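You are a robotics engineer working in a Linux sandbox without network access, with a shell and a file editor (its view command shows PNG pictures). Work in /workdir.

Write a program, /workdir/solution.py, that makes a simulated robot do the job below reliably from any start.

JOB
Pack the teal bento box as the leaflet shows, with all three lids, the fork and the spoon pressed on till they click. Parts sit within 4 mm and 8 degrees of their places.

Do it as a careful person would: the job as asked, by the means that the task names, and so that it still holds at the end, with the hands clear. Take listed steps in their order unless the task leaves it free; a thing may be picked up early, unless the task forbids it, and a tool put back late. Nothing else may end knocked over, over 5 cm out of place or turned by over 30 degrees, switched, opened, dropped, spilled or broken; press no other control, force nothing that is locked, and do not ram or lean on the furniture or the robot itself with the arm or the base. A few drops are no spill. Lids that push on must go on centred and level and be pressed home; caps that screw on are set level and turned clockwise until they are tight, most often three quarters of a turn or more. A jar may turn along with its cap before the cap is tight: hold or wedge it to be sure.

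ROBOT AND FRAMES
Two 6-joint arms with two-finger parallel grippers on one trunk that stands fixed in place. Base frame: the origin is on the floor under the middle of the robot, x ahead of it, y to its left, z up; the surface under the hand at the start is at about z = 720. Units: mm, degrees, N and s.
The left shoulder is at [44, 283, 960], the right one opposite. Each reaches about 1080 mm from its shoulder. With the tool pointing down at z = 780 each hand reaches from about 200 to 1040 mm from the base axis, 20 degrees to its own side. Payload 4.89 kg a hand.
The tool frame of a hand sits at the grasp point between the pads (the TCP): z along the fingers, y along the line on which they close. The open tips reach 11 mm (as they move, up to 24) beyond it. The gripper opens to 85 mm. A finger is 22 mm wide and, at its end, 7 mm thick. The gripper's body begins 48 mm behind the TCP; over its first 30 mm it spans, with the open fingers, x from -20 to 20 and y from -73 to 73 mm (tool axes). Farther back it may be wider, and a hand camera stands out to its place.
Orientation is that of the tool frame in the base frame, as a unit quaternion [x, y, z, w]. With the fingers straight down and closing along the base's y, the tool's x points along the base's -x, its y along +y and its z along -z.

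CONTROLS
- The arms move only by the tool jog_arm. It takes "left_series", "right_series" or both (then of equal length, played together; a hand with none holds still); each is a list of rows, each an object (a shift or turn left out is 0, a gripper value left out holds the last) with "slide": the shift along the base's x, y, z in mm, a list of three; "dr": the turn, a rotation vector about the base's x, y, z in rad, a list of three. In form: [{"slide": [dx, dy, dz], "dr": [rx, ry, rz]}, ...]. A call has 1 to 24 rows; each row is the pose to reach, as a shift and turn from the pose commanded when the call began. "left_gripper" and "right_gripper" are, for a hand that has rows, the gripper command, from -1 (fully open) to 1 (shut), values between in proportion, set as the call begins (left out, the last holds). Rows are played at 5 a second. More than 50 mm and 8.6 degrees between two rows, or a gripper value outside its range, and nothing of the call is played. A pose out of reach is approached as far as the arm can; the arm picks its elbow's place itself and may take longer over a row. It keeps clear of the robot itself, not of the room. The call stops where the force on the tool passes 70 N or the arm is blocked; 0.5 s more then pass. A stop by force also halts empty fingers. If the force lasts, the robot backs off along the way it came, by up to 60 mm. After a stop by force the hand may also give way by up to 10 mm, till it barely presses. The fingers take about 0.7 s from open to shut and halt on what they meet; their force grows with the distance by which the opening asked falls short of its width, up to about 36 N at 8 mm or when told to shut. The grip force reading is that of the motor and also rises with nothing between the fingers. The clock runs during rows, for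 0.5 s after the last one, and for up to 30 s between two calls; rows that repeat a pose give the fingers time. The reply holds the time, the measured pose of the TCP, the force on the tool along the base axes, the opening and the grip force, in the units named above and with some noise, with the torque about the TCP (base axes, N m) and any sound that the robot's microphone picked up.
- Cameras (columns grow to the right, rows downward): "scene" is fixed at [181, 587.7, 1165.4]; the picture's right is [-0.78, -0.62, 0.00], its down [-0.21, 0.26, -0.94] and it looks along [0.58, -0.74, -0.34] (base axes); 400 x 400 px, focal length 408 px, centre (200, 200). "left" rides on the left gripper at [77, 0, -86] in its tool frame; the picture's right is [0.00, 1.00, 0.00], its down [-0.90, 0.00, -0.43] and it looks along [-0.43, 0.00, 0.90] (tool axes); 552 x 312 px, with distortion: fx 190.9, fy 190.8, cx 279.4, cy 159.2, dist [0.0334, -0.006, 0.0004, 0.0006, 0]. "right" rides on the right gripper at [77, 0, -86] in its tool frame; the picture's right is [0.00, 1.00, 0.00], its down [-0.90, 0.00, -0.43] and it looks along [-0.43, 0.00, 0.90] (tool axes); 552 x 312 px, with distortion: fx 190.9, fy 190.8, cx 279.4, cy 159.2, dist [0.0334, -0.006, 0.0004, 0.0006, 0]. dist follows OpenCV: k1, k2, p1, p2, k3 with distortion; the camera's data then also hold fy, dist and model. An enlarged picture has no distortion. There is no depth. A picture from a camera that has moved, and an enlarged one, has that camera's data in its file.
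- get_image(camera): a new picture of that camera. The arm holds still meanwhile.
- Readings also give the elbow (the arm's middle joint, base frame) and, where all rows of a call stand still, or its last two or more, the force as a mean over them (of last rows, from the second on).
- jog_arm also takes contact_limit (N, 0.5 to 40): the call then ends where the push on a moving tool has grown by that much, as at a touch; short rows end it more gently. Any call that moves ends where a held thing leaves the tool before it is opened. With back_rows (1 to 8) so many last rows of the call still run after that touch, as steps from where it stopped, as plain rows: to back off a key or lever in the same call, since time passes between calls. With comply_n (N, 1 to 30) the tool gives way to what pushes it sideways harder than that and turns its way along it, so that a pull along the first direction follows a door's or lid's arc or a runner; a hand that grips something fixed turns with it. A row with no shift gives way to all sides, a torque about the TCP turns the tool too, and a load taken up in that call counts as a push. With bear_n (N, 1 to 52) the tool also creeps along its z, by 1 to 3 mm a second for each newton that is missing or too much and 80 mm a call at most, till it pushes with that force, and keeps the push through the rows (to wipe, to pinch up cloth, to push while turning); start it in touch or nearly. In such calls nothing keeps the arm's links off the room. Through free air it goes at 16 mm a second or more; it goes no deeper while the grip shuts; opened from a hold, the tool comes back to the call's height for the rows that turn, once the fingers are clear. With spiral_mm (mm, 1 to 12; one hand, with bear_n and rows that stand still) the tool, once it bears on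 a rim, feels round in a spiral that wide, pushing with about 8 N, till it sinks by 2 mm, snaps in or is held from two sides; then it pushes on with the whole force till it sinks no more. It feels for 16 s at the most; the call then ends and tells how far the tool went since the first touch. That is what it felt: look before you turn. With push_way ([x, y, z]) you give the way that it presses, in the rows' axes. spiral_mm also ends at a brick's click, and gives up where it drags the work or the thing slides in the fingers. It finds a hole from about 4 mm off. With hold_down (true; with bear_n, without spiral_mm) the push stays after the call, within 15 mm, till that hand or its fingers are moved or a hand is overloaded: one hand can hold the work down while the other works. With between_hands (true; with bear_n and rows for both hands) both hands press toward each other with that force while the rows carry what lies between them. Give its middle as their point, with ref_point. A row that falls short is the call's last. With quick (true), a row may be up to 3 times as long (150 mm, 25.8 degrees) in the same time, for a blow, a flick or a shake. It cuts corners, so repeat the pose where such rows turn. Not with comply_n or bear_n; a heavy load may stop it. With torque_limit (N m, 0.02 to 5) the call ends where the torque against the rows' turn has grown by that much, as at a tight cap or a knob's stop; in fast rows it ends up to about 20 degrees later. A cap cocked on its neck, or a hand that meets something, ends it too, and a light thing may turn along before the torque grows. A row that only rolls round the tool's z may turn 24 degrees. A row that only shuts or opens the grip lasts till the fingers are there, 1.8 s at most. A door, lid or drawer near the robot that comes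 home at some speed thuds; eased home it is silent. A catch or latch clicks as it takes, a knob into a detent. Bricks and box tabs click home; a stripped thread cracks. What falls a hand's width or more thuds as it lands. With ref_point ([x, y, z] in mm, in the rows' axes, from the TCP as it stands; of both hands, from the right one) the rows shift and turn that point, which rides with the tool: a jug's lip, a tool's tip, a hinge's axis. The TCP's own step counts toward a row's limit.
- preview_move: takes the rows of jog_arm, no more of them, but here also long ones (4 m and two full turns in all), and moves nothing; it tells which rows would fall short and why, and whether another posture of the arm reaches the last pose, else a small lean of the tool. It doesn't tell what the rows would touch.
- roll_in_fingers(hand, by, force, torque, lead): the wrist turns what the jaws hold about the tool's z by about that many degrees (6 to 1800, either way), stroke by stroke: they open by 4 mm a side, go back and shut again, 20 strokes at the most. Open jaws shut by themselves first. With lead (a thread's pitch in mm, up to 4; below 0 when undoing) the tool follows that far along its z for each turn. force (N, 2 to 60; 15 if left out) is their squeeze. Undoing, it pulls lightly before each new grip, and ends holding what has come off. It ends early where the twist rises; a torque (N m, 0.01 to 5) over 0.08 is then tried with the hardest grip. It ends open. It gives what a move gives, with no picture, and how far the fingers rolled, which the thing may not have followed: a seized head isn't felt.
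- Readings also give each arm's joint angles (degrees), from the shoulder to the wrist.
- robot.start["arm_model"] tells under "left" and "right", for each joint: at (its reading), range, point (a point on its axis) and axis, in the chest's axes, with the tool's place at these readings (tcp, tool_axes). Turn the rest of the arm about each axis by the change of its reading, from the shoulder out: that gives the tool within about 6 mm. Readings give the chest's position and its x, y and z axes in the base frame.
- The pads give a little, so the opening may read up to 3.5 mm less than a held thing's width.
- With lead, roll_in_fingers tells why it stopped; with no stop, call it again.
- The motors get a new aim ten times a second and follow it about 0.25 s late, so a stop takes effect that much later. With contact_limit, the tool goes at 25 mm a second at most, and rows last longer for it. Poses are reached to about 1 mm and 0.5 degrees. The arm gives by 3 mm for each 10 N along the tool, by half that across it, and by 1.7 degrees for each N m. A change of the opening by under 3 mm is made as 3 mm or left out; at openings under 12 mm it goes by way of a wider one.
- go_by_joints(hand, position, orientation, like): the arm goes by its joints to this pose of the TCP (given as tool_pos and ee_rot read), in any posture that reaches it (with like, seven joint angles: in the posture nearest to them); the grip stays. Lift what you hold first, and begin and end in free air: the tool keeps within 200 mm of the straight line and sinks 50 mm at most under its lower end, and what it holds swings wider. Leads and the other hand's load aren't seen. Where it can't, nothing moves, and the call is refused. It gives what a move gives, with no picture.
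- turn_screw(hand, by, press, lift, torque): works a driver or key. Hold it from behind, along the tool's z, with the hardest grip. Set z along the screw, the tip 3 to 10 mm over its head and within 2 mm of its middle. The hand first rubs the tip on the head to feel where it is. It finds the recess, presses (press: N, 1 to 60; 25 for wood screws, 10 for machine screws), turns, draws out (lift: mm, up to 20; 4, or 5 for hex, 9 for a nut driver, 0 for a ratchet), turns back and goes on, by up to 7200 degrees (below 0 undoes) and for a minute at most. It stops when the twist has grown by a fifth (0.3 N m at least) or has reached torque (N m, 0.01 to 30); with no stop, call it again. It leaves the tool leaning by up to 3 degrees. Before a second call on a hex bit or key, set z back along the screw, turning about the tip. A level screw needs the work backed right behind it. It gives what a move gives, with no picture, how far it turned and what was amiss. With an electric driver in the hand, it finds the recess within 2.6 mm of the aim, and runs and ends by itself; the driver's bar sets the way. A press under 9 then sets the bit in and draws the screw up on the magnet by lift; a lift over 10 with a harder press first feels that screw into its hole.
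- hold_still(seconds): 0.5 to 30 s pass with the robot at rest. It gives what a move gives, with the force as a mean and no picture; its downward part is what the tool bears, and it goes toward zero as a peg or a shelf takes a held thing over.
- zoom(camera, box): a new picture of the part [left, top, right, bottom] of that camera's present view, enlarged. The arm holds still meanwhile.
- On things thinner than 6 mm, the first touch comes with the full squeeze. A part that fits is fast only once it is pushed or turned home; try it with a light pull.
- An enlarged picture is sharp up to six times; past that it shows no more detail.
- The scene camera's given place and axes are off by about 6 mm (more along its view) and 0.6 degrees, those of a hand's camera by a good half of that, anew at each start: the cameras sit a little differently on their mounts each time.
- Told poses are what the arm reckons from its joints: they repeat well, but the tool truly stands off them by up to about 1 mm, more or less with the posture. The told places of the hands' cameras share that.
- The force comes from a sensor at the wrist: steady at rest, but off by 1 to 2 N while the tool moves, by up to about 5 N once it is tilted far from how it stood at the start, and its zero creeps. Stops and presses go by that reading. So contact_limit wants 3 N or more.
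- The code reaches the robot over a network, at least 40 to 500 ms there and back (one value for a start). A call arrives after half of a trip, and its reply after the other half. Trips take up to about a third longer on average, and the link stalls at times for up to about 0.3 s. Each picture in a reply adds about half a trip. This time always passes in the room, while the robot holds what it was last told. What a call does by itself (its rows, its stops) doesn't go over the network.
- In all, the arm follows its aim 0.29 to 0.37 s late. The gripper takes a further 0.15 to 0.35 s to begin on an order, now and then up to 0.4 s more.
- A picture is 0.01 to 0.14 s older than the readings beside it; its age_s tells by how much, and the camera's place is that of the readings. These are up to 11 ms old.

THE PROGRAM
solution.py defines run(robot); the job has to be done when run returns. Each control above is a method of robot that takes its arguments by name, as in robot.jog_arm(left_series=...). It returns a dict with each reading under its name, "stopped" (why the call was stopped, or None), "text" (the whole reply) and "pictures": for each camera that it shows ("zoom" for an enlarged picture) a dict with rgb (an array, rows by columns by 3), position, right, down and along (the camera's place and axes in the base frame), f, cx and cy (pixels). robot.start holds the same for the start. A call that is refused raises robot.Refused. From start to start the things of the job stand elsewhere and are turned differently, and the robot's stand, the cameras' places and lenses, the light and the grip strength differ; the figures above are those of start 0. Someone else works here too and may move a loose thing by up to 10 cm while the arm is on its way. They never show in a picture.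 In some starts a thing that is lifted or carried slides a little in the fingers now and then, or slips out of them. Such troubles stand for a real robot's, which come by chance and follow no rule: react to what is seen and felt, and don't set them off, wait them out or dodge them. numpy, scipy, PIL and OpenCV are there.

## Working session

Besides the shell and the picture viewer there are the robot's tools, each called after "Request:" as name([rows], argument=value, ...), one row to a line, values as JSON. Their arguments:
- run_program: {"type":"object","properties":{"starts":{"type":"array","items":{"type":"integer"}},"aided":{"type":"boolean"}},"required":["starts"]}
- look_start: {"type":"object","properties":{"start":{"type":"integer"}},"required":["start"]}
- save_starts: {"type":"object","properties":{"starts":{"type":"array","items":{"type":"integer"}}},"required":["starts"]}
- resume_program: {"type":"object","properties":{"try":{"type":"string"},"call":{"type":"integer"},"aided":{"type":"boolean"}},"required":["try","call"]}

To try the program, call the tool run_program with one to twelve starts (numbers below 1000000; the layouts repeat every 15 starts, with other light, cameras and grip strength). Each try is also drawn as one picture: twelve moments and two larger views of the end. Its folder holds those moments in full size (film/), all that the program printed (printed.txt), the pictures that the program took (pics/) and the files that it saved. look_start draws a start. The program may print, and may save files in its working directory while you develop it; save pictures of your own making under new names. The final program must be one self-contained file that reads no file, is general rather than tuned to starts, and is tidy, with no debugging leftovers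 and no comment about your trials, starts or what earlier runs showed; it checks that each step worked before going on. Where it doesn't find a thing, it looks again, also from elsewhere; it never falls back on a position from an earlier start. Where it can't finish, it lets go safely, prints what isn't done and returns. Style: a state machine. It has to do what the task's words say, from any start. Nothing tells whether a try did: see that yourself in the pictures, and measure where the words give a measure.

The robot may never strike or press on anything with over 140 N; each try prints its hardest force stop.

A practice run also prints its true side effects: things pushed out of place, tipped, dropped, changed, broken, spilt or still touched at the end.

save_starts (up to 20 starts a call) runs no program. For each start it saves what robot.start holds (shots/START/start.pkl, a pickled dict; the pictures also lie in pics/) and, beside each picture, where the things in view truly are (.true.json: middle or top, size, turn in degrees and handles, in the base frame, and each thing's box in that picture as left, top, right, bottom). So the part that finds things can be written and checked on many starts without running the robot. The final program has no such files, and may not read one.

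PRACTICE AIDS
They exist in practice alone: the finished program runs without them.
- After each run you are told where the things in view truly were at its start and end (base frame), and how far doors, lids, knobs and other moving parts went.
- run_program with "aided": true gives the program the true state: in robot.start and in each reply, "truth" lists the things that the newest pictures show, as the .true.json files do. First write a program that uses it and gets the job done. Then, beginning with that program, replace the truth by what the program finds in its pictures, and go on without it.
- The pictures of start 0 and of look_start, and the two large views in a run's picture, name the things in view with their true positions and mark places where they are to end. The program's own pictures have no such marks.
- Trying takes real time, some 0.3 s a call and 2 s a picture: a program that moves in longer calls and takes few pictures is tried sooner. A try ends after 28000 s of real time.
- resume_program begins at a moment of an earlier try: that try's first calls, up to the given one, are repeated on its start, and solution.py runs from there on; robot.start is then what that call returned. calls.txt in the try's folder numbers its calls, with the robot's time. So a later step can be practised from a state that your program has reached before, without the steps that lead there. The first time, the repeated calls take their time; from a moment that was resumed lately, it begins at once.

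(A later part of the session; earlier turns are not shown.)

```bash
cd /workdir; cat src/g_*.py
```

```text
# ---------------------------------------------------------------------------------------------
# Finding the box and the parts
# ---------------------------------------------------------------------------------------------

def find_box(view):
    """The box's pose from one picture, or None."""
    teal = ((view.mask("teal") > 0.5) & (view.clear > 0)).astype(np.uint8)
    count, labels, stats, _ = cv2.connectedComponentsWithStats(teal)
    for label in 1 + np.argsort(-stats[1:count, cv2.CC_STAT_AREA])[:3]:
        points = view.on_level(np.argwhere(labels == label)[:, ::-1], BOARD_Z + RIM / 2)
        middle, _, angle = cv2.minAreaRect(points[:, :2].astype(np.float32))
        starts = [shift(*middle, BOARD_Z) @ turn("z", (about + 90) % 180 - 90) for about in (angle, angle + 90)]
        best = max((fit(BOX, start, [view], (30, 30, 8, 0, 0, 10), 25) for start in starts), key=lambda one: one.match)
        if best.match > 0.55 and best.shown > 0.6:
            return shift(z=BOARD_Z - best.pose[2, 3]) @ best.pose
    return None


def calibrate(views, box):
    """Fits the camera's mount and the box's pose to pictures of the box and the hand's own pads."""
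    def errors(values):
        for view in views + pad_views:
            view.set_mount(values[:7])
        pose = nudged(box, values[7:])
        return np.concatenate([edge_errors(edges, pose, view) for edges, view in zip(on_box, views)]
                              + [edge_errors(edges, view.tool, view) for edges, view in zip(on_pads, pad_views)])

    spread = np.array([4, 4, 4, 0.01, 0.01, 0.01, 0.004, 15, 15, 0.3, 1e-6, 1e-6, 0.03])
    values, pad_views = np.zeros(13), [copy(view) for view in views]
    for reach in (12, 9, 6, 4, 3, 2, 1.5, 1.2):
        on_box, on_pads = [], []
        for view, pad_view in zip(views, pad_views):
            bodies = finger_bodies(view.width)
            for one, hiding, margin in ((view, bodies, reach / 2), (pad_view, bodies[2:], 1.0)):
                one.set_mount(values[:7])
                one.clear = np.ones_like(one.clear)
                for body in hiding:
                    one.hide(apply(one.tool, body), margin)
            on_box.append(find_edges(BOX, nudged(box, values[7:]), view, reach))
            on_pads.append(find_edges(Outline(("dark",), bodies[:2], shade=1), view.tool, pad_view, reach * 0.7))
        values = solve(errors, values, spread, reach / 2)
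    seen = sum(edges["seen"] for edges in on_box + on_pads)
    return values[:7], Fit(nudged(box, values[7:]), np.sum(np.abs(errors(values)) < 0.8) / max(seen, 1), 1.0)


def plainest(*fits):
    """The first of the fits that matches about as well as any."""
    return next(one for one in fits if one.match >= max(other.match for other in fits) - 0.07)


def levelled(kind, pose, levels=()):
    """The pose, turned level about the thing's middle and set down on the nearest of the levels."""
    frame = resting_frame(kind, pose)[1]
    middle = apply(inverse(frame) @ pose, kind.middle)
    flat = shift(*apply(pose, kind.middle)) @ turn("z", heading(frame)) @ shift(*-middle)
    flat[2, 3] = min(levels, key=lambda level: abs(level - flat[2, 3]), default=flat[2, 3])
    return flat @ inverse(frame) @ pose


def measure(kind, pose, views, terrain, levels, reach=8.0):
    """Fits a thing near the pose: flat on one of the levels, unless it plainly lies otherwise."""
    def fit_from(start, reach, rise, tilt):
        return fit(kind.outline, start, views, (reach, reach, rise, tilt, tilt, 10), reach, terrain)

    level = fit_from(levelled(kind, pose), reach, 4, 0)
    free = max(fit_from(level.pose, 2.4, 3, 10), fit_from(pose, 3, 3, 10), fit_from(pose, reach, reach, 10),
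               key=lambda one: one.match)
    level = max(level, fit_from(levelled(kind, free.pose), 2.4, 3, 0), key=lambda one: one.match)
    return plainest(fit_from(levelled(kind, level.pose, levels), 2.4, 0, 0), level, free)


def measure_held(kind, held, width, view):
    """Fits a thing between the pads, where it may have slid or swung; poses are in the tool frame."""
    squash = min((view.width + 1.2) / width, 1) if kind.soft else 1
    shape = pose_of(rotation=held[:3, :3].T @ np.diag([1, squash, 1]) @ held[:3, :3])
    shape = shift(*kind.middle) @ shape @ shift(*-kind.middle)
    fits = []
    for spread, reach in (((0.5, 0.1, 0.2, 0, 0, 0), 2), ((3, 0.1, 3, 0, 0, 0), 6), ((4, 0.3, 4, 1, 10, 1), 4),
                          ((6, 0.3, 6, 1, 15, 1), 9), ((10, 0.3, 10, 1, 25, 1), 18)):
        fits.append(fit(kind.outline, view.tool @ held @ shape, [view], spread, reach, axes=view.tool[:3, :3]))
    best = plainest(*fits)
    return Fit(inverse(view.tool) @ best.pose @ np.linalg.inv(shape), best.match, best.shown)


def colour_share(kind, pose, views, terrain):
    """The share of the thing's visible inside that has its colours, in the view that shows most of them."""
    points = apply(pose, kind.filling)
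    shares = [0.0]
    for view in views:
        pixels = view.project(points)
        seen = (view.sample(view.clear, pixels) > 0.99) & terrain.shows(points, view.eye)
        if seen.mean() > 0.3:
            shares.append(float(view.sample(view.mask(*kind.outline.colours), pixels)[seen].mean()))
    return max(shares)


def still_there(kind, pose, views, terrain):
    """False if the views plainly show that the thing is no longer at the pose."""
    found = fit(kind.outline, pose, views, (2, 2, 0, 0, 0, 2), 3, terrain)
    return found.shown < 0.25 or (found.match > 0.4 and distance(found.pose, pose) < 3)


def hide_lookalikes(view, kind, things):
    """Marks the things that have the kind's colours as hiding what is behind them."""
    for thing in things:
        if view.sample(view.mask(*kind.outline.colours), view.project(apply(thing.pose, thing.kind.skin))).mean() > 0.4:
            for body in thing.bodies():
                view.hide(body, 1.5)


class Likeness:
    """Rates many poses of a thing at once by how its colours fill the views around a spot."""

    WAYS = circle(1, 0, 12)[:, :2]

    def __init__(self, kind, spot, views, terrain):
        self.kind, self.corner = kind, spot[:2] - (kind.radius + 90)
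        ticks = np.arange(0, 2 * kind.radius + 180, 1.5)
        cells = block(ticks + self.corner[0], ticks + self.corner[1], (0,))
        self.heights = terrain.height(cells).reshape(len(ticks), -1).astype(np.float32)
        self.sights = [sight for sight in (self.sight(view, spot) for view in views) if sight]

    def ground(self, points):
        cells = np.clip(np.round((points[..., :2] - self.corner) / 1.5).astype(int), 0, len(self.heights) - 1)
        return self.heights[cells[..., 0], cells[..., 1]]

    def sight(self, view, spot):
        """What a view tells: the thing's blob, the distance from it, and down to what height each pixel sees."""
        scale = view.focal / view.depth(spot)
        blob = ((view.mask(*self.kind.outline.colours) > 0.5) & (view.clear > 0)).astype(np.uint8)
        blob = cv2.morphologyEx(blob, cv2.MORPH_OPEN, np.ones((3, 3)))
        _, labels, stats, middles = cv2.connectedComponentsWithStats(cv2.morphologyEx(blob, cv2.MORPH_CLOSE, np.ones((5, 5))))
        areas = stats[:, cv2.CC_STAT_AREA] / scale ** 2
        areas *= np.linalg.norm(middles - view.project(spot), axis=1) / scale < self.kind.radius + 30
        areas[0] = 0
        if areas.max() < 25:
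            return None
        blob = (areas > 0.2 * areas.max())[labels]
        outside = cv2.distanceTransform((~blob & (view.clear > 0)).astype(np.uint8), cv2.DIST_L2, 3) / scale
        pixels = np.argwhere(np.ones_like(blob[::3, ::3]))[:, ::-1] * 3
        floor = np.full(len(pixels), TABLE_Z - 20, np.float32)
        for z in np.arange(self.heights.min(), min(self.heights.max(), BOARD_Z + 90), 1.5):
            floor[self.ground(view.on_level(pixels, z)) >= z - 0.1] = z
        floor = cv2.resize(floor.reshape(blob[::3, ::3].shape), None, fx=3, fy=3, interpolation=cv2.INTER_NEAREST)
        inside = np.argwhere(blob)[:, ::-1]
        return view, scale, outside, floor, (inside @ self.WAYS.T).max(axis=0), inside.mean(axis=0)

    def middle(self):
        """The point nearest to the rays through the middles of the blobs."""
        matrix, target = 1e-4 * np.eye(3), np.zeros(3)
        for view, *_, pixel in self.sights:
            point = view.on_level(pixel, BOARD_Z + 20)[0]
            off_ray = np.eye(3) - 0.98 * np.outer(*[unit(point - view.eye)] * 2)
            matrix, target = matrix + off_ray, target + (off_ray + 1e-4 * np.eye(3) / len(self.sights)) @ point
        return np.linalg.solve(matrix, target)

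    def misfit(self, poses):
        """Roughly in mm: how far the thing sticks out of the blobs, falls short of them, sinks in or floats."""
        points = self.kind.skin @ np.swapaxes(poses[:, :3, :3], 1, 2) + poses[:, None, :3, 3]
        heights = points[..., 2] - self.ground(points)
        total = np.zeros(len(poses))
        for view, scale, outside, floor, reach, _ in self.sights:
            pixels = view.project(points)
            seen = points[..., 2] > view.sample(floor, pixels) - 4
            total += 3 * np.mean(np.where(seen, np.minimum(view.sample(outside, pixels), 12), 0.2), axis=1)
            total += np.mean(np.clip((reach - (pixels @ self.WAYS.T).max(axis=1)) / scale, 0, 12), axis=1)
        sunk, floating = np.clip(-heights - 4, 0, 6).mean(axis=1), np.clip(heights.min(axis=1) - 2, 0, 15)
        return total / len(self.sights) + 2 * sunk + 0.15 * floating

    def best_poses(self, count):
        """Lets a crowd of poses creep toward a better fit; returns the best that differ from each other."""
        def strewn(poses, mm, degrees):
            turns = Rotation.from_rotvec(random.normal(0, math.radians(degrees), (len(poses), 3))).as_matrix()
            moved = poses.copy()
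            moved[:, :3, :3] = turns @ poses[:, :3, :3]
            moved[:, :3, 3] += (poses - moved)[:, :3, :3] @ self.kind.middle + random.normal(0, mm, (len(poses), 3))
            return moved

        random = np.random.default_rng(0)
        crowd = strewn(np.repeat(shift(*(self.middle() - self.kind.middle))[None], 4000, axis=0), 3, 360)
        crowd = crowd[np.argsort(self.misfit(crowd))[:60]]
        for size in np.geomspace(7, 0.4, 16):
            brood = np.stack([crowd] + [strewn(crowd, size, min(2.2 * size, 70 * size / self.kind.radius)) for _ in range(24)])
            misfits = self.misfit(brood.reshape(-1, 4, 4)).reshape(brood.shape[:2])
            crowd = brood[misfits.argmin(axis=0), np.arange(len(crowd))]
        best = []
        for pose in crowd[np.argsort(misfits.min(axis=0))]:
            gaps = [cdist(apply(pose, self.kind.skin), apply(other, self.kind.skin)).min(axis=1).mean() for other in best]
            if len(best) < count and min(gaps, default=np.inf) > 0.14 * self.kind.radius:
                best.append(pose)
        return best


def search_pose(kind, spot, views, terrain, levels):
    """The fit of a thing that lies anyhow near the spot, or None."""
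    likeness = Likeness(kind, spot, views, terrain)
    if not likeness.sights:
        return None
    starts = [kind.turned(pose, about) for pose in likeness.best_poses(4) for about in (UPRIGHT, OVERTURNED)
              if not kind.reversible or (pose @ about)[2, 2] >= 0]
    fits = [measure(kind, start, views, terrain, levels, 4.0) for start in starts]
    misfits = likeness.misfit(np.array([one.pose for one in fits]))
    scores = [one.match - misfit / 8 + 0.02 * one.pose[2, 2] for one, misfit in zip(fits, misfits)]
    return fits[np.argmax(scores)] if max(scores) > 0.15 else None


CELL = 2.0


def footprint(bodies, shape, origin):
    """The cells that the bodies cover, seen from above, in a map that begins at `origin`."""
    cells = np.zeros(shape, np.uint8)
    for body in bodies:
        corners = np.round(16 * (body[:, :2] - origin)[:, ::-1] / CELL).astype(np.int32)
        cv2.fillConvexPoly(cells, cv2.convexHull(corners), 1, shift=4)
    return cells


def widened(cells, margin):
    return cv2.dilate(cells, np.ones((2 * margin + 1,) * 2, np.uint8))


@cache
def stencils(kind):
    """The poses in which a thing is laid out about the origin, each with a filter that answers to it."""
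    half = math.ceil(kind.radius / CELL) + 5
    found = []
    for about in range(0, 360, 15) if kind is PICK else range(0, min(360 // len(kind.turns), 180), 6):
        pose = turn("z", about) @ kind.settled(LYING if kind is PICK else UPRIGHT)
        inside = footprint([apply(pose, body) for body in kind.outline.bodies], (2 * half + 1,) * 2, -half * CELL)
        ring = widened(inside, 4) - inside
        found.append((pose, (inside / inside.sum() - 0.6 * ring / ring.sum()).astype(np.float32)))
    return found


class TableMap:
    """The table seen from above, put together from several views."""

    def __init__(self, views, box, things):
        self.views, self.box, self.things = views, box, list(things)
        xs, ys = np.arange(-280, 260, CELL), np.arange(-480, 480, CELL)
        cells = block(xs, ys, (0,)).reshape(len(xs), len(ys), 3)
        self.origin = cells[0, 0, :2].copy()
        self.leaflet = (cells[..., 0] > 185) & (np.abs(cells[..., 1]) < 250)
        self.ground = apply(box, cells)
        heights = Terrain(box, things).height(self.ground).astype(np.float32)
        self.ground[..., 2] = cv2.medianBlur(cv2.morphologyEx(heights, cv2.MORPH_OPEN, np.ones((8, 8))), 3)

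    def count(self, kind):
        return sum(thing.kind is kind for thing in self.things)

    def cells_of(self, bodies):
        return footprint([apply(inverse(self.box), body) for body in bodies], self.leaflet.shape, self.origin)

    def colour(self, colours, height):
        """How much of the colours lies at that height over each cell, known things and the leaflet aside."""
        total, weight = 0.0, 0.01
        for view in self.views:
            pixels = view.project(self.ground + height * UP)
            clear = view.sample(view.clear, pixels)
            total, weight = total + clear * view.sample(view.mask(*colours), pixels), weight + clear
        colour = total / weight * ~self.leaflet
        for thing in self.things:
            cells = self.cells_of(thing.bodies())
            if np.sum(colour * cells) > 0.2 * cells.sum():
                colour *= 1 - widened(cells, 2)
        return colour

    def likely_poses(self, kind, count):
        poses, filters = zip(*stencils(kind))
        colour = self.colour(kind.outline.colours, apply(poses[0], kind.outline.bodies[0])[:, 2].mean())
        scores = np.array([cv2.filter2D(colour, -1, one, borderType=cv2.BORDER_CONSTANT) for one in filters])
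        best, found = scores.max(axis=0), []
        while len(found) < count and best.max() > 0.15:
            cell = np.unravel_index(np.argmax(best), best.shape)
            rest = poses[np.argmax(scores[:, cell[0], cell[1]])]
            found.append(pose_of(self.ground[cell], self.box[:3, :3]) @ rest)
            best[widened(self.cells_of([apply(found[-1], kind.points)]), 6) > 0] = 0
        return found

    def confirm(self, kind, pose, terrain):
        """The best fit of a thing at the pose, either way round; None unless outline and colour agree."""
        views = [view for view in self.views
                 if view.sample(view.clear, view.project(apply(pose, kind.filling))).mean() > 0.3]
        if not views:
            return None
        middle = shift(*apply(pose, kind.middle))
        lopsided = len(kind.turns) == 1 or kind is PICK
        starts = [middle @ turn("z", about) @ inverse(middle) @ pose for about in (0, 180)[:1 + lopsided]]
        best = max((fit(kind.outline, start, views, (8, 8, 5, 6, 6, 8), 8, terrain) for start in starts),
                   key=lambda one: one.match)
        return best if best.match > 0.45 and colour_share(kind, best.pose, views, terrain) > 0.65 else None

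    def find(self, kind, count):
        """Adds up to `count` things of the kind, lying as they are laid out, to the known things."""
        terrain = Terrain(self.box, [thing for thing in self.things if thing.packed])
        fits = [self.confirm(kind, pose, terrain) for pose in self.likely_poses(kind, count + 2)]
        for one in sorted(filter(None, fits), key=lambda one: -one.match):
            thing = Thing(kind, one.pose)
            if count and all(np.linalg.norm(thing.middle - other.middle) > 12 for other in self.things):
                self.things.append(thing)
                count -= 1

    def guess(self, kind, blanks):
        """Adds a vague thing where most of the kind's colour is left, away from the spots that proved blank.

        Tells whether there is such a place.
        """
        guesses = []
        for height in (3, 15, 30):
            colour = cv2.GaussianBlur(self.colour(kind.outline.colours, height), (0, 0), min(kind.radius / 3, 12) / CELL)
            for blank in blanks:
                colour *= np.linalg.norm(self.ground - blank, axis=2) > 35
            cell = np.unravel_index(np.argmax(colour), colour.shape)
            guesses.append((colour[cell], self.ground[cell] + height * UP))
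        share, spot = max(guesses, key=lambda guess: guess[0])
        if share > 0.04:
            self.things.append(Thing(kind, shift(*(spot - kind.middle)), vague=True))
        return share > 0.04
```

```bash
cd /workdir; cat src/h_*.py
```

```text
# ---------------------------------------------------------------------------------------------
# The job
# ---------------------------------------------------------------------------------------------

@dataclass(eq=False)
class Step:
    """One part's place, given in the frame of the box or of the part of the `base` step.

    The part meets its seat `entry` mm above its place, and the jaws let go of it `short` mm above
    it. If it is then too high or has yet to click, the shut fingers press on its `spot` with `force`.
    """
    name: str
    kind: Kind
    offset: np.ndarray
    entry: float
    base: "Step" = None
    short: float = 0.0
    spot: tuple = None
    force: float = 15.0
    clicks: bool = False
    thing: Thing = None
    tries: int = 0


def leaflet_steps():
    """The steps in the leaflet's order. The back of the box is +x, and its left is +y."""
    def seated(name, kind, x, y):
        return Step(name, kind, shift(x * SEAT_X, y * SEAT_Y, FLOOR), 5)

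    dividers = [Step(name + " divider", DIVIDER, shift(0, y * SLOT_Y, FLOOR), RIM - FLOOR, spot=(0, 0, 36))
                for name, y in (("right", -1), ("left", 1))]
    pots = [seated("pepper pot", PEPPER_POT, 1, -1), seated("tofu pot", TOFU_POT, -1, -1)]
    lids = [Step(one.name + "'s lid", POT_LID, shift(z=22), 6, one, 0, (0, 0, 9.5), 35, True) for one in pots]
    cups = [seated("carrot cup", CARROT_CUP, 1, 0), seated("broccoli cup", BROCCOLI_CUP, -1, 0)]
    wraps = [seated("back wrap", WRAP, 1, 1), seated("front wrap", WRAP, -1, 1)]
    picks = [Step(one.name + "'s pick", PICK, shift(z=4.2), 21, one, 8, (0, 0, 35), 5) for one in wraps]
    lid = Step("big lid", BIG_LID, shift(z=42.7) @ turn("z", 90), 5.5, None, 0, (0, 0, 35), 38, True)
    ice = Step("ice pack", ICE_PACK, shift(0, -TRAY_Y, 11), 6, lid)
    cutlery = [Step(kind.name, kind, shift(-1, y, 15), 10, lid, 0, (14, 0, 9.2), 35, True)
               for kind, y in ((FORK, FORK_Y), (SPOON, SPOON_Y))]
    return dividers + pots + lids + cups + wraps + picks + [lid, ice] + cutlery


SEARCH_ORDER = (BIG_LID, ICE_PACK, POT_LID, SPOON, CARROT_CUP, BROCCOLI_CUP, FORK, PEPPER_POT, TOFU_POT, DIVIDER,
                WRAP, PICK)
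SURVEY_TARGETS = ((70, 110), (50, 340), (-160, 340), (-160, 110))
SURVEY_EYES = ((0, 0, 390), (-120, 60, 330), (40, -110, 330), (-60, -40, 460))
# Where a part that does not enter its seat is tried next.
RETRY_SHIFTS = ((0, 0), (0, 0), (1.1, 0.3), (-1.1, -0.3), (-0.3, 1.3), (0.3, -1.3))
MOST_TRIES, MOST_TROUBLES = 16, 60


class Packer:
    """The state machine. Each state is a method that returns the next state, or None at the end.

    choose, sight, grasp, carry, set_down, release, check, judge and press put one part in its place.
    survey, examine, make_room, hand_over, put_aside and recover deal with parts that have gone astray.
    """

    def __init__(self, robot):
        self.robot = robot
        self.hands = {side: Hand(robot, name) for side, name in ((1, "left"), (-1, "right"))}
        self.hand = self.hands[-1]
        self.steps, self.things = leaflet_steps(), []
        self.blanks = {kind: [] for kind in SEARCH_ORDER}
        self.step = self.thing = self.move = self.examined = None
        self.surveys = self.troubles = self.setbacks = self.presses = 0
        self.inspected = False

    def run(self):
        state = self.seek_box
        while state is not None and self.troubles < MOST_TROUBLES + 5:
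            try:
                state = state()
            except (Blocked, self.robot.Refused) as trouble:
                print("Trouble:", trouble)
                self.troubles += 1
                state = self.recover
        undone = [step.name for step in self.steps if step.thing is None]
        print("Not done: " + ", ".join(undone) if undone else "The box is packed.")

    # What the states share

    def terrain(self, *without):
        return Terrain(self.hand.box, [thing for thing in self.things if thing not in without])

    def home_of(self, step):
        return (step.base.thing.pose if step.base else self.hand.box) @ step.offset

    def levels(self, *more):
        """The heights that things are known to rest on: the table, the board and the cutlery rests."""
        return [self.hand.box[2, 3] + level for level in (TABLE_Z - BOARD_Z, 0, 8)] + list(more)

    def over_box(self, thing):
        return bool(np.all(np.abs(apply(inverse(self.hand.box), thing.middle)[:2]) < (85, 120)))

    def errors_of(self, thing, step):
        """How far the thing is beside and above the step's place, and how far it is turned from it."""
        home = self.home_of(step)
        off = apply(inverse(home), thing.middle) - thing.kind.middle
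        turned = min(np.linalg.norm(turn_between(pose, thing.pose)) for pose in alike(thing.kind, [home]))
        return math.hypot(*off[:2]), off[2], lean(thing.pose) if thing.kind.turns is ROUND else math.degrees(turned)

    def unpack(self, thing):
        """Counts the thing, and what sits on it, as loose again and in need of a new look."""
        for step in self.steps:
            if step.thing and (step.thing is thing or step.base and step.base.thing is None):
                step.thing.packed, step.thing.vague, step.thing = False, True, None

    def park(self, hand):
        home = shift(430, 450 * hand.side, 1030) @ DOWN
        if distance(hand.pose, home) > 20:
            hand.travel(home, self.terrain())

    def reckon_for(self, hand):
        """Makes that hand the working one, and tells all poses as its joints would."""
        change, self.hand = hand.box @ inverse(self.hand.box), hand
        for thing in self.things:
            thing.pose = change @ thing.pose
        for move in filter(None, (self.move, self.move and self.move.onward)):
            move.place = change @ move.place

    def use(self, side):
        """Goes on with that side's hand, the other being out of its way."""
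        self.park(self.hands[-side])
        self.reckon_for(self.hands[side])

    def look_over(self, tool, points, terrain, opening=None, sides=(1, 0)):
        """Pictures of the points from over the tool pose (0) and from a little to its side (1)."""
        inward = np.sign(tool[:3, 1] @ (SHOULDER * (1, self.hand.side, 1) - tool[:3, 3]))
        away = (50 * inward * tool[:3, 1] - 25 * tool[:3, 0]) * (1, 1, 0) + 20 * UP
        views = []
        for share in sides:
            aside = shift(*(share * away)) @ tool
            self.hand.travel(self.hand.above(aside, terrain, opening or self.hand.width), terrain, opening)
            views.append(self.hand.look_at(np.vstack([points, apply(self.hand.pose, self.hand.load)])))
        return views

    def look_around(self, spot, radius):
        """Pictures from four sides of all within the radius of the spot."""
        self.use(1 if spot[1] > -40 else -1)
        terrain, views = self.terrain(), []
        for x, y in ((-1, -1), (-1, 1), (1, 1), (1, -1)):
            self.hand.peer(spot + (165 + radius / 2) * np.array([0.3 * x, 0.3 * y, 1]), spot, terrain)
            views.append(self.hand.look_at(spot + np.vstack([circle(radius, -15), circle(radius, 15)])))
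        return views

    def begin(self, thing, move):
        """Takes a planned move in hand."""
        self.thing, self.move, self.setbacks, self.presses, thing.vague = thing, move, 0, 0, False
        self.use(move.side)
        return self.grasp if thing is self.examined else self.sight

    # Getting to know the table

    def seek_box(self):
        for hand in self.hands.values():
            hand.slide(shift(430, 450 * hand.side, 1030) @ DOWN, 40, opening=FULLY_OPEN)
        for x, y in product((640, 520, 740), (-80, 150, -300)):
            self.hand.slide(self.hand.within_reach(shift(x, y, 1080) @ DOWN, 20), 40)
            box = find_box(self.hand.picture(60, 60, 500, 309))
            if box is not None:
                for hand in self.hands.values():
                    hand.box = box
                return self.calibrate_cameras
        print("The teal box is not in sight.")
        return None

    def calibrate_cameras(self):
        for side in (-1, 1):
            self.use(side)
            hand, terrain, views = self.hand, self.terrain(), []
            for (x, y, z), roll, opening in (((-90, 0, 290), 0, 85), ((0, 90, 300), -80, 70), ((-60, 30, 420), 0, 55),
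                                             ((-40, -60, 290), 80, 40), ((30, 20, 330), 155, 25)):
                hand.peer(hand.box[:3, 3] + (x, y * side, z), hand.box[:3, 3] + 40 * UP, terrain, roll * side, opening)
                views.append(hand.picture(130, 80, 430, 250))
            mount, found = calibrate(views, hand.box)
            if found.match < 0.6:
                raise Blocked("the box's outline does not fit the pictures")
            hand.mount, hand.box = mount, found.pose
        return self.survey

    def survey(self):
        """Looks over the whole table for the loose parts, each time from other places."""
        views = []
        for side in (self.hand.side, -self.hand.side):
            self.use(side)
            hand, terrain = self.hand, self.terrain()
            for x, y in SURVEY_TARGETS:
                target = apply(hand.box, (x, y * side, 0))
                hand.peer(target + np.multiply(SURVEY_EYES[self.surveys % len(SURVEY_EYES)], (1, side, 1)), target, terrain)
                views.append(hand.picture(135, 78, 425, 242))
        table = TableMap(views, self.hand.box, [thing for thing in self.things if thing.packed])
        needed = [step.kind for step in self.steps]
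        for kind in SEARCH_ORDER:
            if table.count(kind) < needed.count(kind):
                table.find(kind, needed.count(kind) - table.count(kind))
        for kind in SEARCH_ORDER:
            if table.count(kind) < needed.count(kind) and not table.guess(kind, self.blanks[kind]):
                self.blanks[kind].clear()
        for thing in table.things if self.surveys else ():
            same = [old for old in self.things if old.kind is thing.kind and np.linalg.norm(old.middle - thing.middle) < 7]
            thing.pose, thing.vague = (same[0].pose, same[0].vague) if same else (thing.pose, True)
        self.things, self.surveys = table.things, self.surveys + 1
        return self.choose

    def examine(self):
        """Finds out how a part lies that has been moved or has fallen."""
        thing = self.thing
        views = self.look_around(thing.middle, thing.kind.radius + 35)
        others = [other for other in self.things if other is not thing and not other.vague]
        for view in views:
            hide_lookalikes(view, thing.kind, others)
        found = search_pose(thing.kind, thing.middle, views, Terrain(self.hand.box, others), self.levels())
        if found is None:
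            self.blanks[thing.kind].append(thing.middle)
            self.things.remove(thing)
            return self.survey
        thing.pose, thing.vague, self.examined, self.presses = found.pose, False, thing, 0
        return self.judge

    def inspect(self):
        """Makes sure that what has been packed is still in its place."""
        lidded = any(step.kind is BIG_LID and step.thing for step in self.steps)
        views = self.look_around(self.hand.box[:3, 3] + (50 if lidded else 30) * UP, 125)
        for step in self.steps:
            thing = step.thing
            if thing and lidded == (BIG_LID in (step.kind, step.base and step.base.kind)):
                if not still_there(thing.kind, thing.pose, views, self.terrain(thing)):
                    self.unpack(thing)
        self.inspected = True
        return self.choose

    # Packing one part

    def choose(self):
        """Takes the next step in hand, and picks the part, the hand and the grasp for it."""
        step = self.step = next((step for step in self.steps if step.thing is None), None)
        if not self.inspected and (step is None or step.kind is BIG_LID):
            return self.inspect
        if step is None or step.tries >= MOST_TRIES or self.troubles >= MOST_TROUBLES:
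            return self.finish
        step.tries += 1
        loose = [thing for thing in self.things if not thing.packed]
        wanted = [thing for thing in loose if self.over_box(thing)] or [thing for thing in loose if thing.kind is step.kind]
        if not wanted:
            return self.survey
        self.thing = max(wanted, key=lambda thing: (thing.kind is step.kind, thing.vague))
        if self.thing.vague:
            return self.examine
        place, box = self.home_of(step) @ shift(z=step.short), self.hand.box
        plans = [(thing, plan_move(thing.kind, thing.pose, place, box, self.terrain(thing)))
                 for thing in wanted if thing.kind is step.kind]
        if not any(move for _, move in plans):
            plans = [(thing, plan_aside(thing.kind, thing.pose, box, self.terrain(thing))) for thing in wanted]
        plans = [plan for plan in plans if plan[1]]
        return self.begin(*min(plans, key=lambda plan: plan[1].cost)) if plans else self.make_room

    def sight(self):
        """Measures the part from close by."""
        thing, move = self.thing, self.move
        views = self.look_over(thing.pose @ move.grasp, apply(thing.pose, 1.2 * thing.kind.shell), self.terrain(),
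                               jaw_opening(move.width + 36))
        terrain = self.terrain(thing)
        found = measure(thing.kind, thing.pose, views, terrain, self.levels())
        if found.match < 0.5 or colour_share(thing.kind, found.pose, views[1:], terrain) < 0.5:
            self.things.remove(thing)
            return self.survey
        before, thing.pose = thing.pose @ move.grasp, found.pose
        cost, room = rate_poses(move.side, np.array([before, thing.pose @ move.grasp]), move.width + TAKING_GAP, terrain)
        move.room, self.examined = room[1], thing
        return self.grasp if cost[1] < cost[0] + 6 else self.choose

    def grasp(self):
        hand, thing, move = self.hand, self.thing, self.move
        tool, opening = thing.pose @ move.grasp, jaw_opening(move.width + TAKING_GAP + move.room)
        self.examined, thing.clicked = None, False
        hand.travel(hand.above(tool, self.terrain(), opening), self.terrain(), opening)
        if hand.feel_to(tool) > 3:
            raise Blocked("the fingers met something on their way down")
        if not hand.take(thing, move):
            hand.let_go(opening)
            raise Blocked("the fingers did not close on the " + thing.kind.name)
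        return self.carry

    def carry(self):
        """Brings the part over its place, and measures both it and what it goes onto."""
        hand, thing, move, held = self.hand, self.thing, self.move, self.hand.held
        terrain = self.terrain(thing)
        view, = self.look_over(move.place @ inverse(held.pose), apply(move.place, 1.3 * thing.kind.shell), terrain, sides=(0,))
        found = measure_held(thing.kind, held.pose, move.width, view)
        if found.match > 0.5:
            held.pose = found.pose
        if move.onward:
            return self.hand_over
        if self.step.base and not move.staged:
            for solid in thing.kind.solids:
                view.hide(apply(view.tool @ held.pose, solid), 2.0)
            base = self.step.base.thing
            found = fit(base.kind.outline, base.pose, [view], (1, 1, 0, 0, 0, 0.3), 2.4, self.terrain(thing, base))
            if found.match > 0.6 and found.shown > 0.2:
                move.place, base.pose = found.pose @ inverse(base.pose) @ move.place, found.pose
        as_held = [replace(move, cost=0, grasp=inverse(held.pose))]
        self.move = (plan_setting(as_held, [move.place], terrain)
                     or plan_setting(as_held, alike(thing.kind, [move.place]), terrain) or move)
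        return self.set_down

    def set_down(self):
        """Lowers the part into its seat."""
        hand, step, kind, staged = self.hand, self.step, self.thing.kind, self.move.staged
        terrain = self.terrain(self.thing)
        tool = shift(*RETRY_SHIFTS[self.setbacks % len(RETRY_SHIFTS)]) @ self.move.place @ inverse(hand.held.pose)
        hand.travel(hand.above(tool, terrain, hand.width), terrain)
        if kind is DIVIDER and not staged:
            tool = self.thread_in(tool)
        elif hand.feel_to(shift(z=3 if staged else 3 + step.entry - step.short) @ tool) > (8 if staged else 3):
            raise Blocked("the " + kind.name + " met something on its way down")
        gently = staged or kind.soft or kind is PICK
        if hand.push_down(tool, 5 if gently else 8, not gently) > 3.5 and not staged:
            raise Blocked("the " + kind.name + " did not enter its seat")
        return self.release

    def thread_in(self, tool):
        """A divider is nearly as long as the box is wide: it passes the rim askew and is then turned square."""
        hand, held, free, length = self.hand, self.hand.held.pose, self.hand.force, self.move.place[:3, 0]
        square = shift(z=RIM - FLOOR - 4) @ tool
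        askew = max((square @ held @ turn("z", about) @ inverse(held) for about in (18, -18)),
                    key=lambda pose: min(spare_reach(hand.side, pose), ROLL_LIMIT - abs(roll_of(hand.side, pose))))
        hand.slide(shift(z=9) @ askew)
        if hand.feel_to(askew) > 3:
            raise Blocked("the divider met something on its way down")
        hand.play(rows_between(askew, square, 9) + [square])
        push = (hand.force - free) @ length
        return shift(*(0.7 * np.sign(push) * (abs(push) > 1.5) * length)) @ shift(*(hand.pose - square)[:2, 3]) @ tool

    def release(self):
        hand, thing = self.hand, self.thing
        thing.pose = hand.pose @ hand.held.pose
        room = rate_poses(hand.side, hand.pose[None], self.move.width + LEAVING_GAP, self.terrain(thing))[1][0]
        hand.let_go(jaw_opening(self.move.width + LEAVING_GAP + max(room, 0)))
        hand.rise(HOVER)
        return self.check

    def check(self):
        """Measures the part where it was let go."""
        hand, thing = self.hand, self.thing
        views = self.look_over(shift(z=-HOVER) @ hand.pose, apply(thing.pose, 1.2 * thing.kind.shell), self.terrain(),
                               jaw_opening(thing.kind.rests[0].holds[0].width + 36), (0, 1))
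        levels = self.levels() if self.move and self.move.staged else [self.home_of(self.step)[2, 3]]
        found = measure(thing.kind, thing.pose, views, self.terrain(thing), levels)
        if found.match < 0.5:
            thing.vague = True
            return self.examine
        thing.pose, self.examined = found.pose, thing
        thing.clicked |= "snap" in hand.heard or "click" in hand.heard
        return self.judge

    def judge(self):
        """Decides from the part's measured pose whether it is home, is to be pressed or is to be taken up again."""
        thing, step = self.thing, self.step
        if thing.kind is not step.kind:
            return self.choose
        aside, high, turned = self.errors_of(thing, step)
        if aside > 3 or turned > 10 or high > step.entry + 2:
            return self.choose
        settled = thing.clicked or not step.clicks or (self.presses == 2 and step.tries > 2)
        if settled and math.hypot(aside, high) < 3.2 and high < (2.5 if step.spot else 1.7) and turned < 5:
            step.thing, thing.packed, self.inspected = thing, True, False
        elif step.spot and self.presses < 2:
            return self.press
        return self.choose

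    def press(self):
        """Presses the part home with the shut fingers."""
        thing, step = self.thing, self.step
        depth = max(self.errors_of(thing, step)[1], 0)
        for side in (self.hand.side, -self.hand.side):
            self.use(side)
            tool = plan_press(apply(thing.pose, step.spot) - depth * UP, side, self.terrain(thing))
            if tool is not None:
                hand, self.presses, self.examined = self.hand, self.presses + 1, None
                self.move, hand.heard = None, ""
                hand.travel(hand.above(shift(z=depth) @ tool, self.terrain(), 0), self.terrain(), 0)
                hand.feel_to(shift(z=depth + 3) @ tool)
                thing.pose = shift(z=np.clip(hand.push_down(tool, step.force), 0, depth) - depth) @ thing.pose
                hand.rise(HOVER)
                return self.check
        return self.choose

    # Putting things right

    def hand_over(self):
        """The other hand takes the part over, coming in along its own fingers."""
        giver, taker, thing, move = self.hand, self.hands[-self.hand.side], self.thing, self.move
        terrain, opening = self.terrain(thing), jaw_opening(move.onward.width + PASSING_GAP)
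        giver.travel(move.place @ inverse(giver.held.pose), terrain)
        thing.pose = giver.pose @ giver.held.pose
        self.reckon_for(taker)
        try:
            tool = thing.pose @ move.onward.grasp
            taker.travel(tool @ shift(z=-100), terrain, opening)
            taker.slide(tool @ shift(z=-30))
            taken = taker.feel_to(tool) < 3 and taker.take(thing, move.onward)
        finally:
            if taker.held:
                self.move, idle, opening = move.onward, giver, jaw_opening(move.width + PASSING_GAP)
            else:
                self.reckon_for(giver)
                idle = taker
            idle.let_go(opening)
            idle.slide(idle.pose @ shift(z=-100))
            self.park(idle)
        if not taken:
            raise Blocked("the other hand did not get hold of the " + thing.kind.name)
        return self.carry

    def make_room(self):
        """Moves the nearest neighbour of a part that the fingers cannot get at."""
        points = apply(self.thing.pose, self.thing.kind.skin)
        bases = [step.base.thing for step in self.steps if step.base and step.thing]
        gaps = {other: cdist(points, apply(other.pose, other.kind.skin)).min() for other in self.things
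                if other is not self.thing and other not in bases and other.kind not in (DIVIDER, BIG_LID)}
        for other in sorted((other for other in gaps if gaps[other] < 45), key=gaps.get):
            move = plan_aside(other.kind, other.pose, self.hand.box, self.terrain(other))
            if move:
                self.unpack(other)
                return self.begin(other, move)
        self.things.remove(self.thing)
        return self.survey

    def put_aside(self):
        """Brings the held part to a free spot, so that it can be taken anew."""
        hand, kind, terrain = self.hand, self.thing.kind, self.terrain(self.thing)
        as_held = [replace(self.move, cost=0, grasp=inverse(hand.held.pose), staged=True, onward=None)]
        for pose in [rest.pose for rest in kind.rests] + [hand.pose @ hand.held.pose]:
            spots = staging_places(kind, pose, hand.box, terrain)
            move = spots and plan_setting(as_held, alike(kind, spots), terrain)
            if move:
                self.move = move
                return self.carry
        hand.feel_to(shift(z=-120) @ hand.pose)
        return self.release

    def recover(self):
        """Draws the hand back. What it still holds is tried again; else the table is surveyed anew."""
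        hand = self.hand
        if not all(hand.mount.any() for hand in self.hands.values()):
            return self.seek_box if self.troubles < 8 else None
        hand.play([hand.pose] * 2)
        if hand.held and hand.grips(hand.held.kind, self.move.width):
            self.setbacks += 1
            if self.setbacks > 2 * len(RETRY_SHIFTS):
                hand.feel_to(shift(z=-120) @ hand.pose)
                return self.release
            hand.rise(HOVER / 2)
            return self.carry if self.setbacks < len(RETRY_SHIFTS) and self.troubles < MOST_TROUBLES else self.put_aside
        if hand.held:
            hand.let_go(jaw_opening(self.move.width + TAKING_GAP + 4))
        if self.thing in self.things and not self.thing.packed:
            self.things.remove(self.thing)
        hand.rise(HOVER)
        return self.survey if self.troubles < MOST_TROUBLES else self.finish

    def finish(self):
        for hand in self.hands.values():
            self.park(hand)
        return None


def run(robot):
    Packer(robot).run()
```

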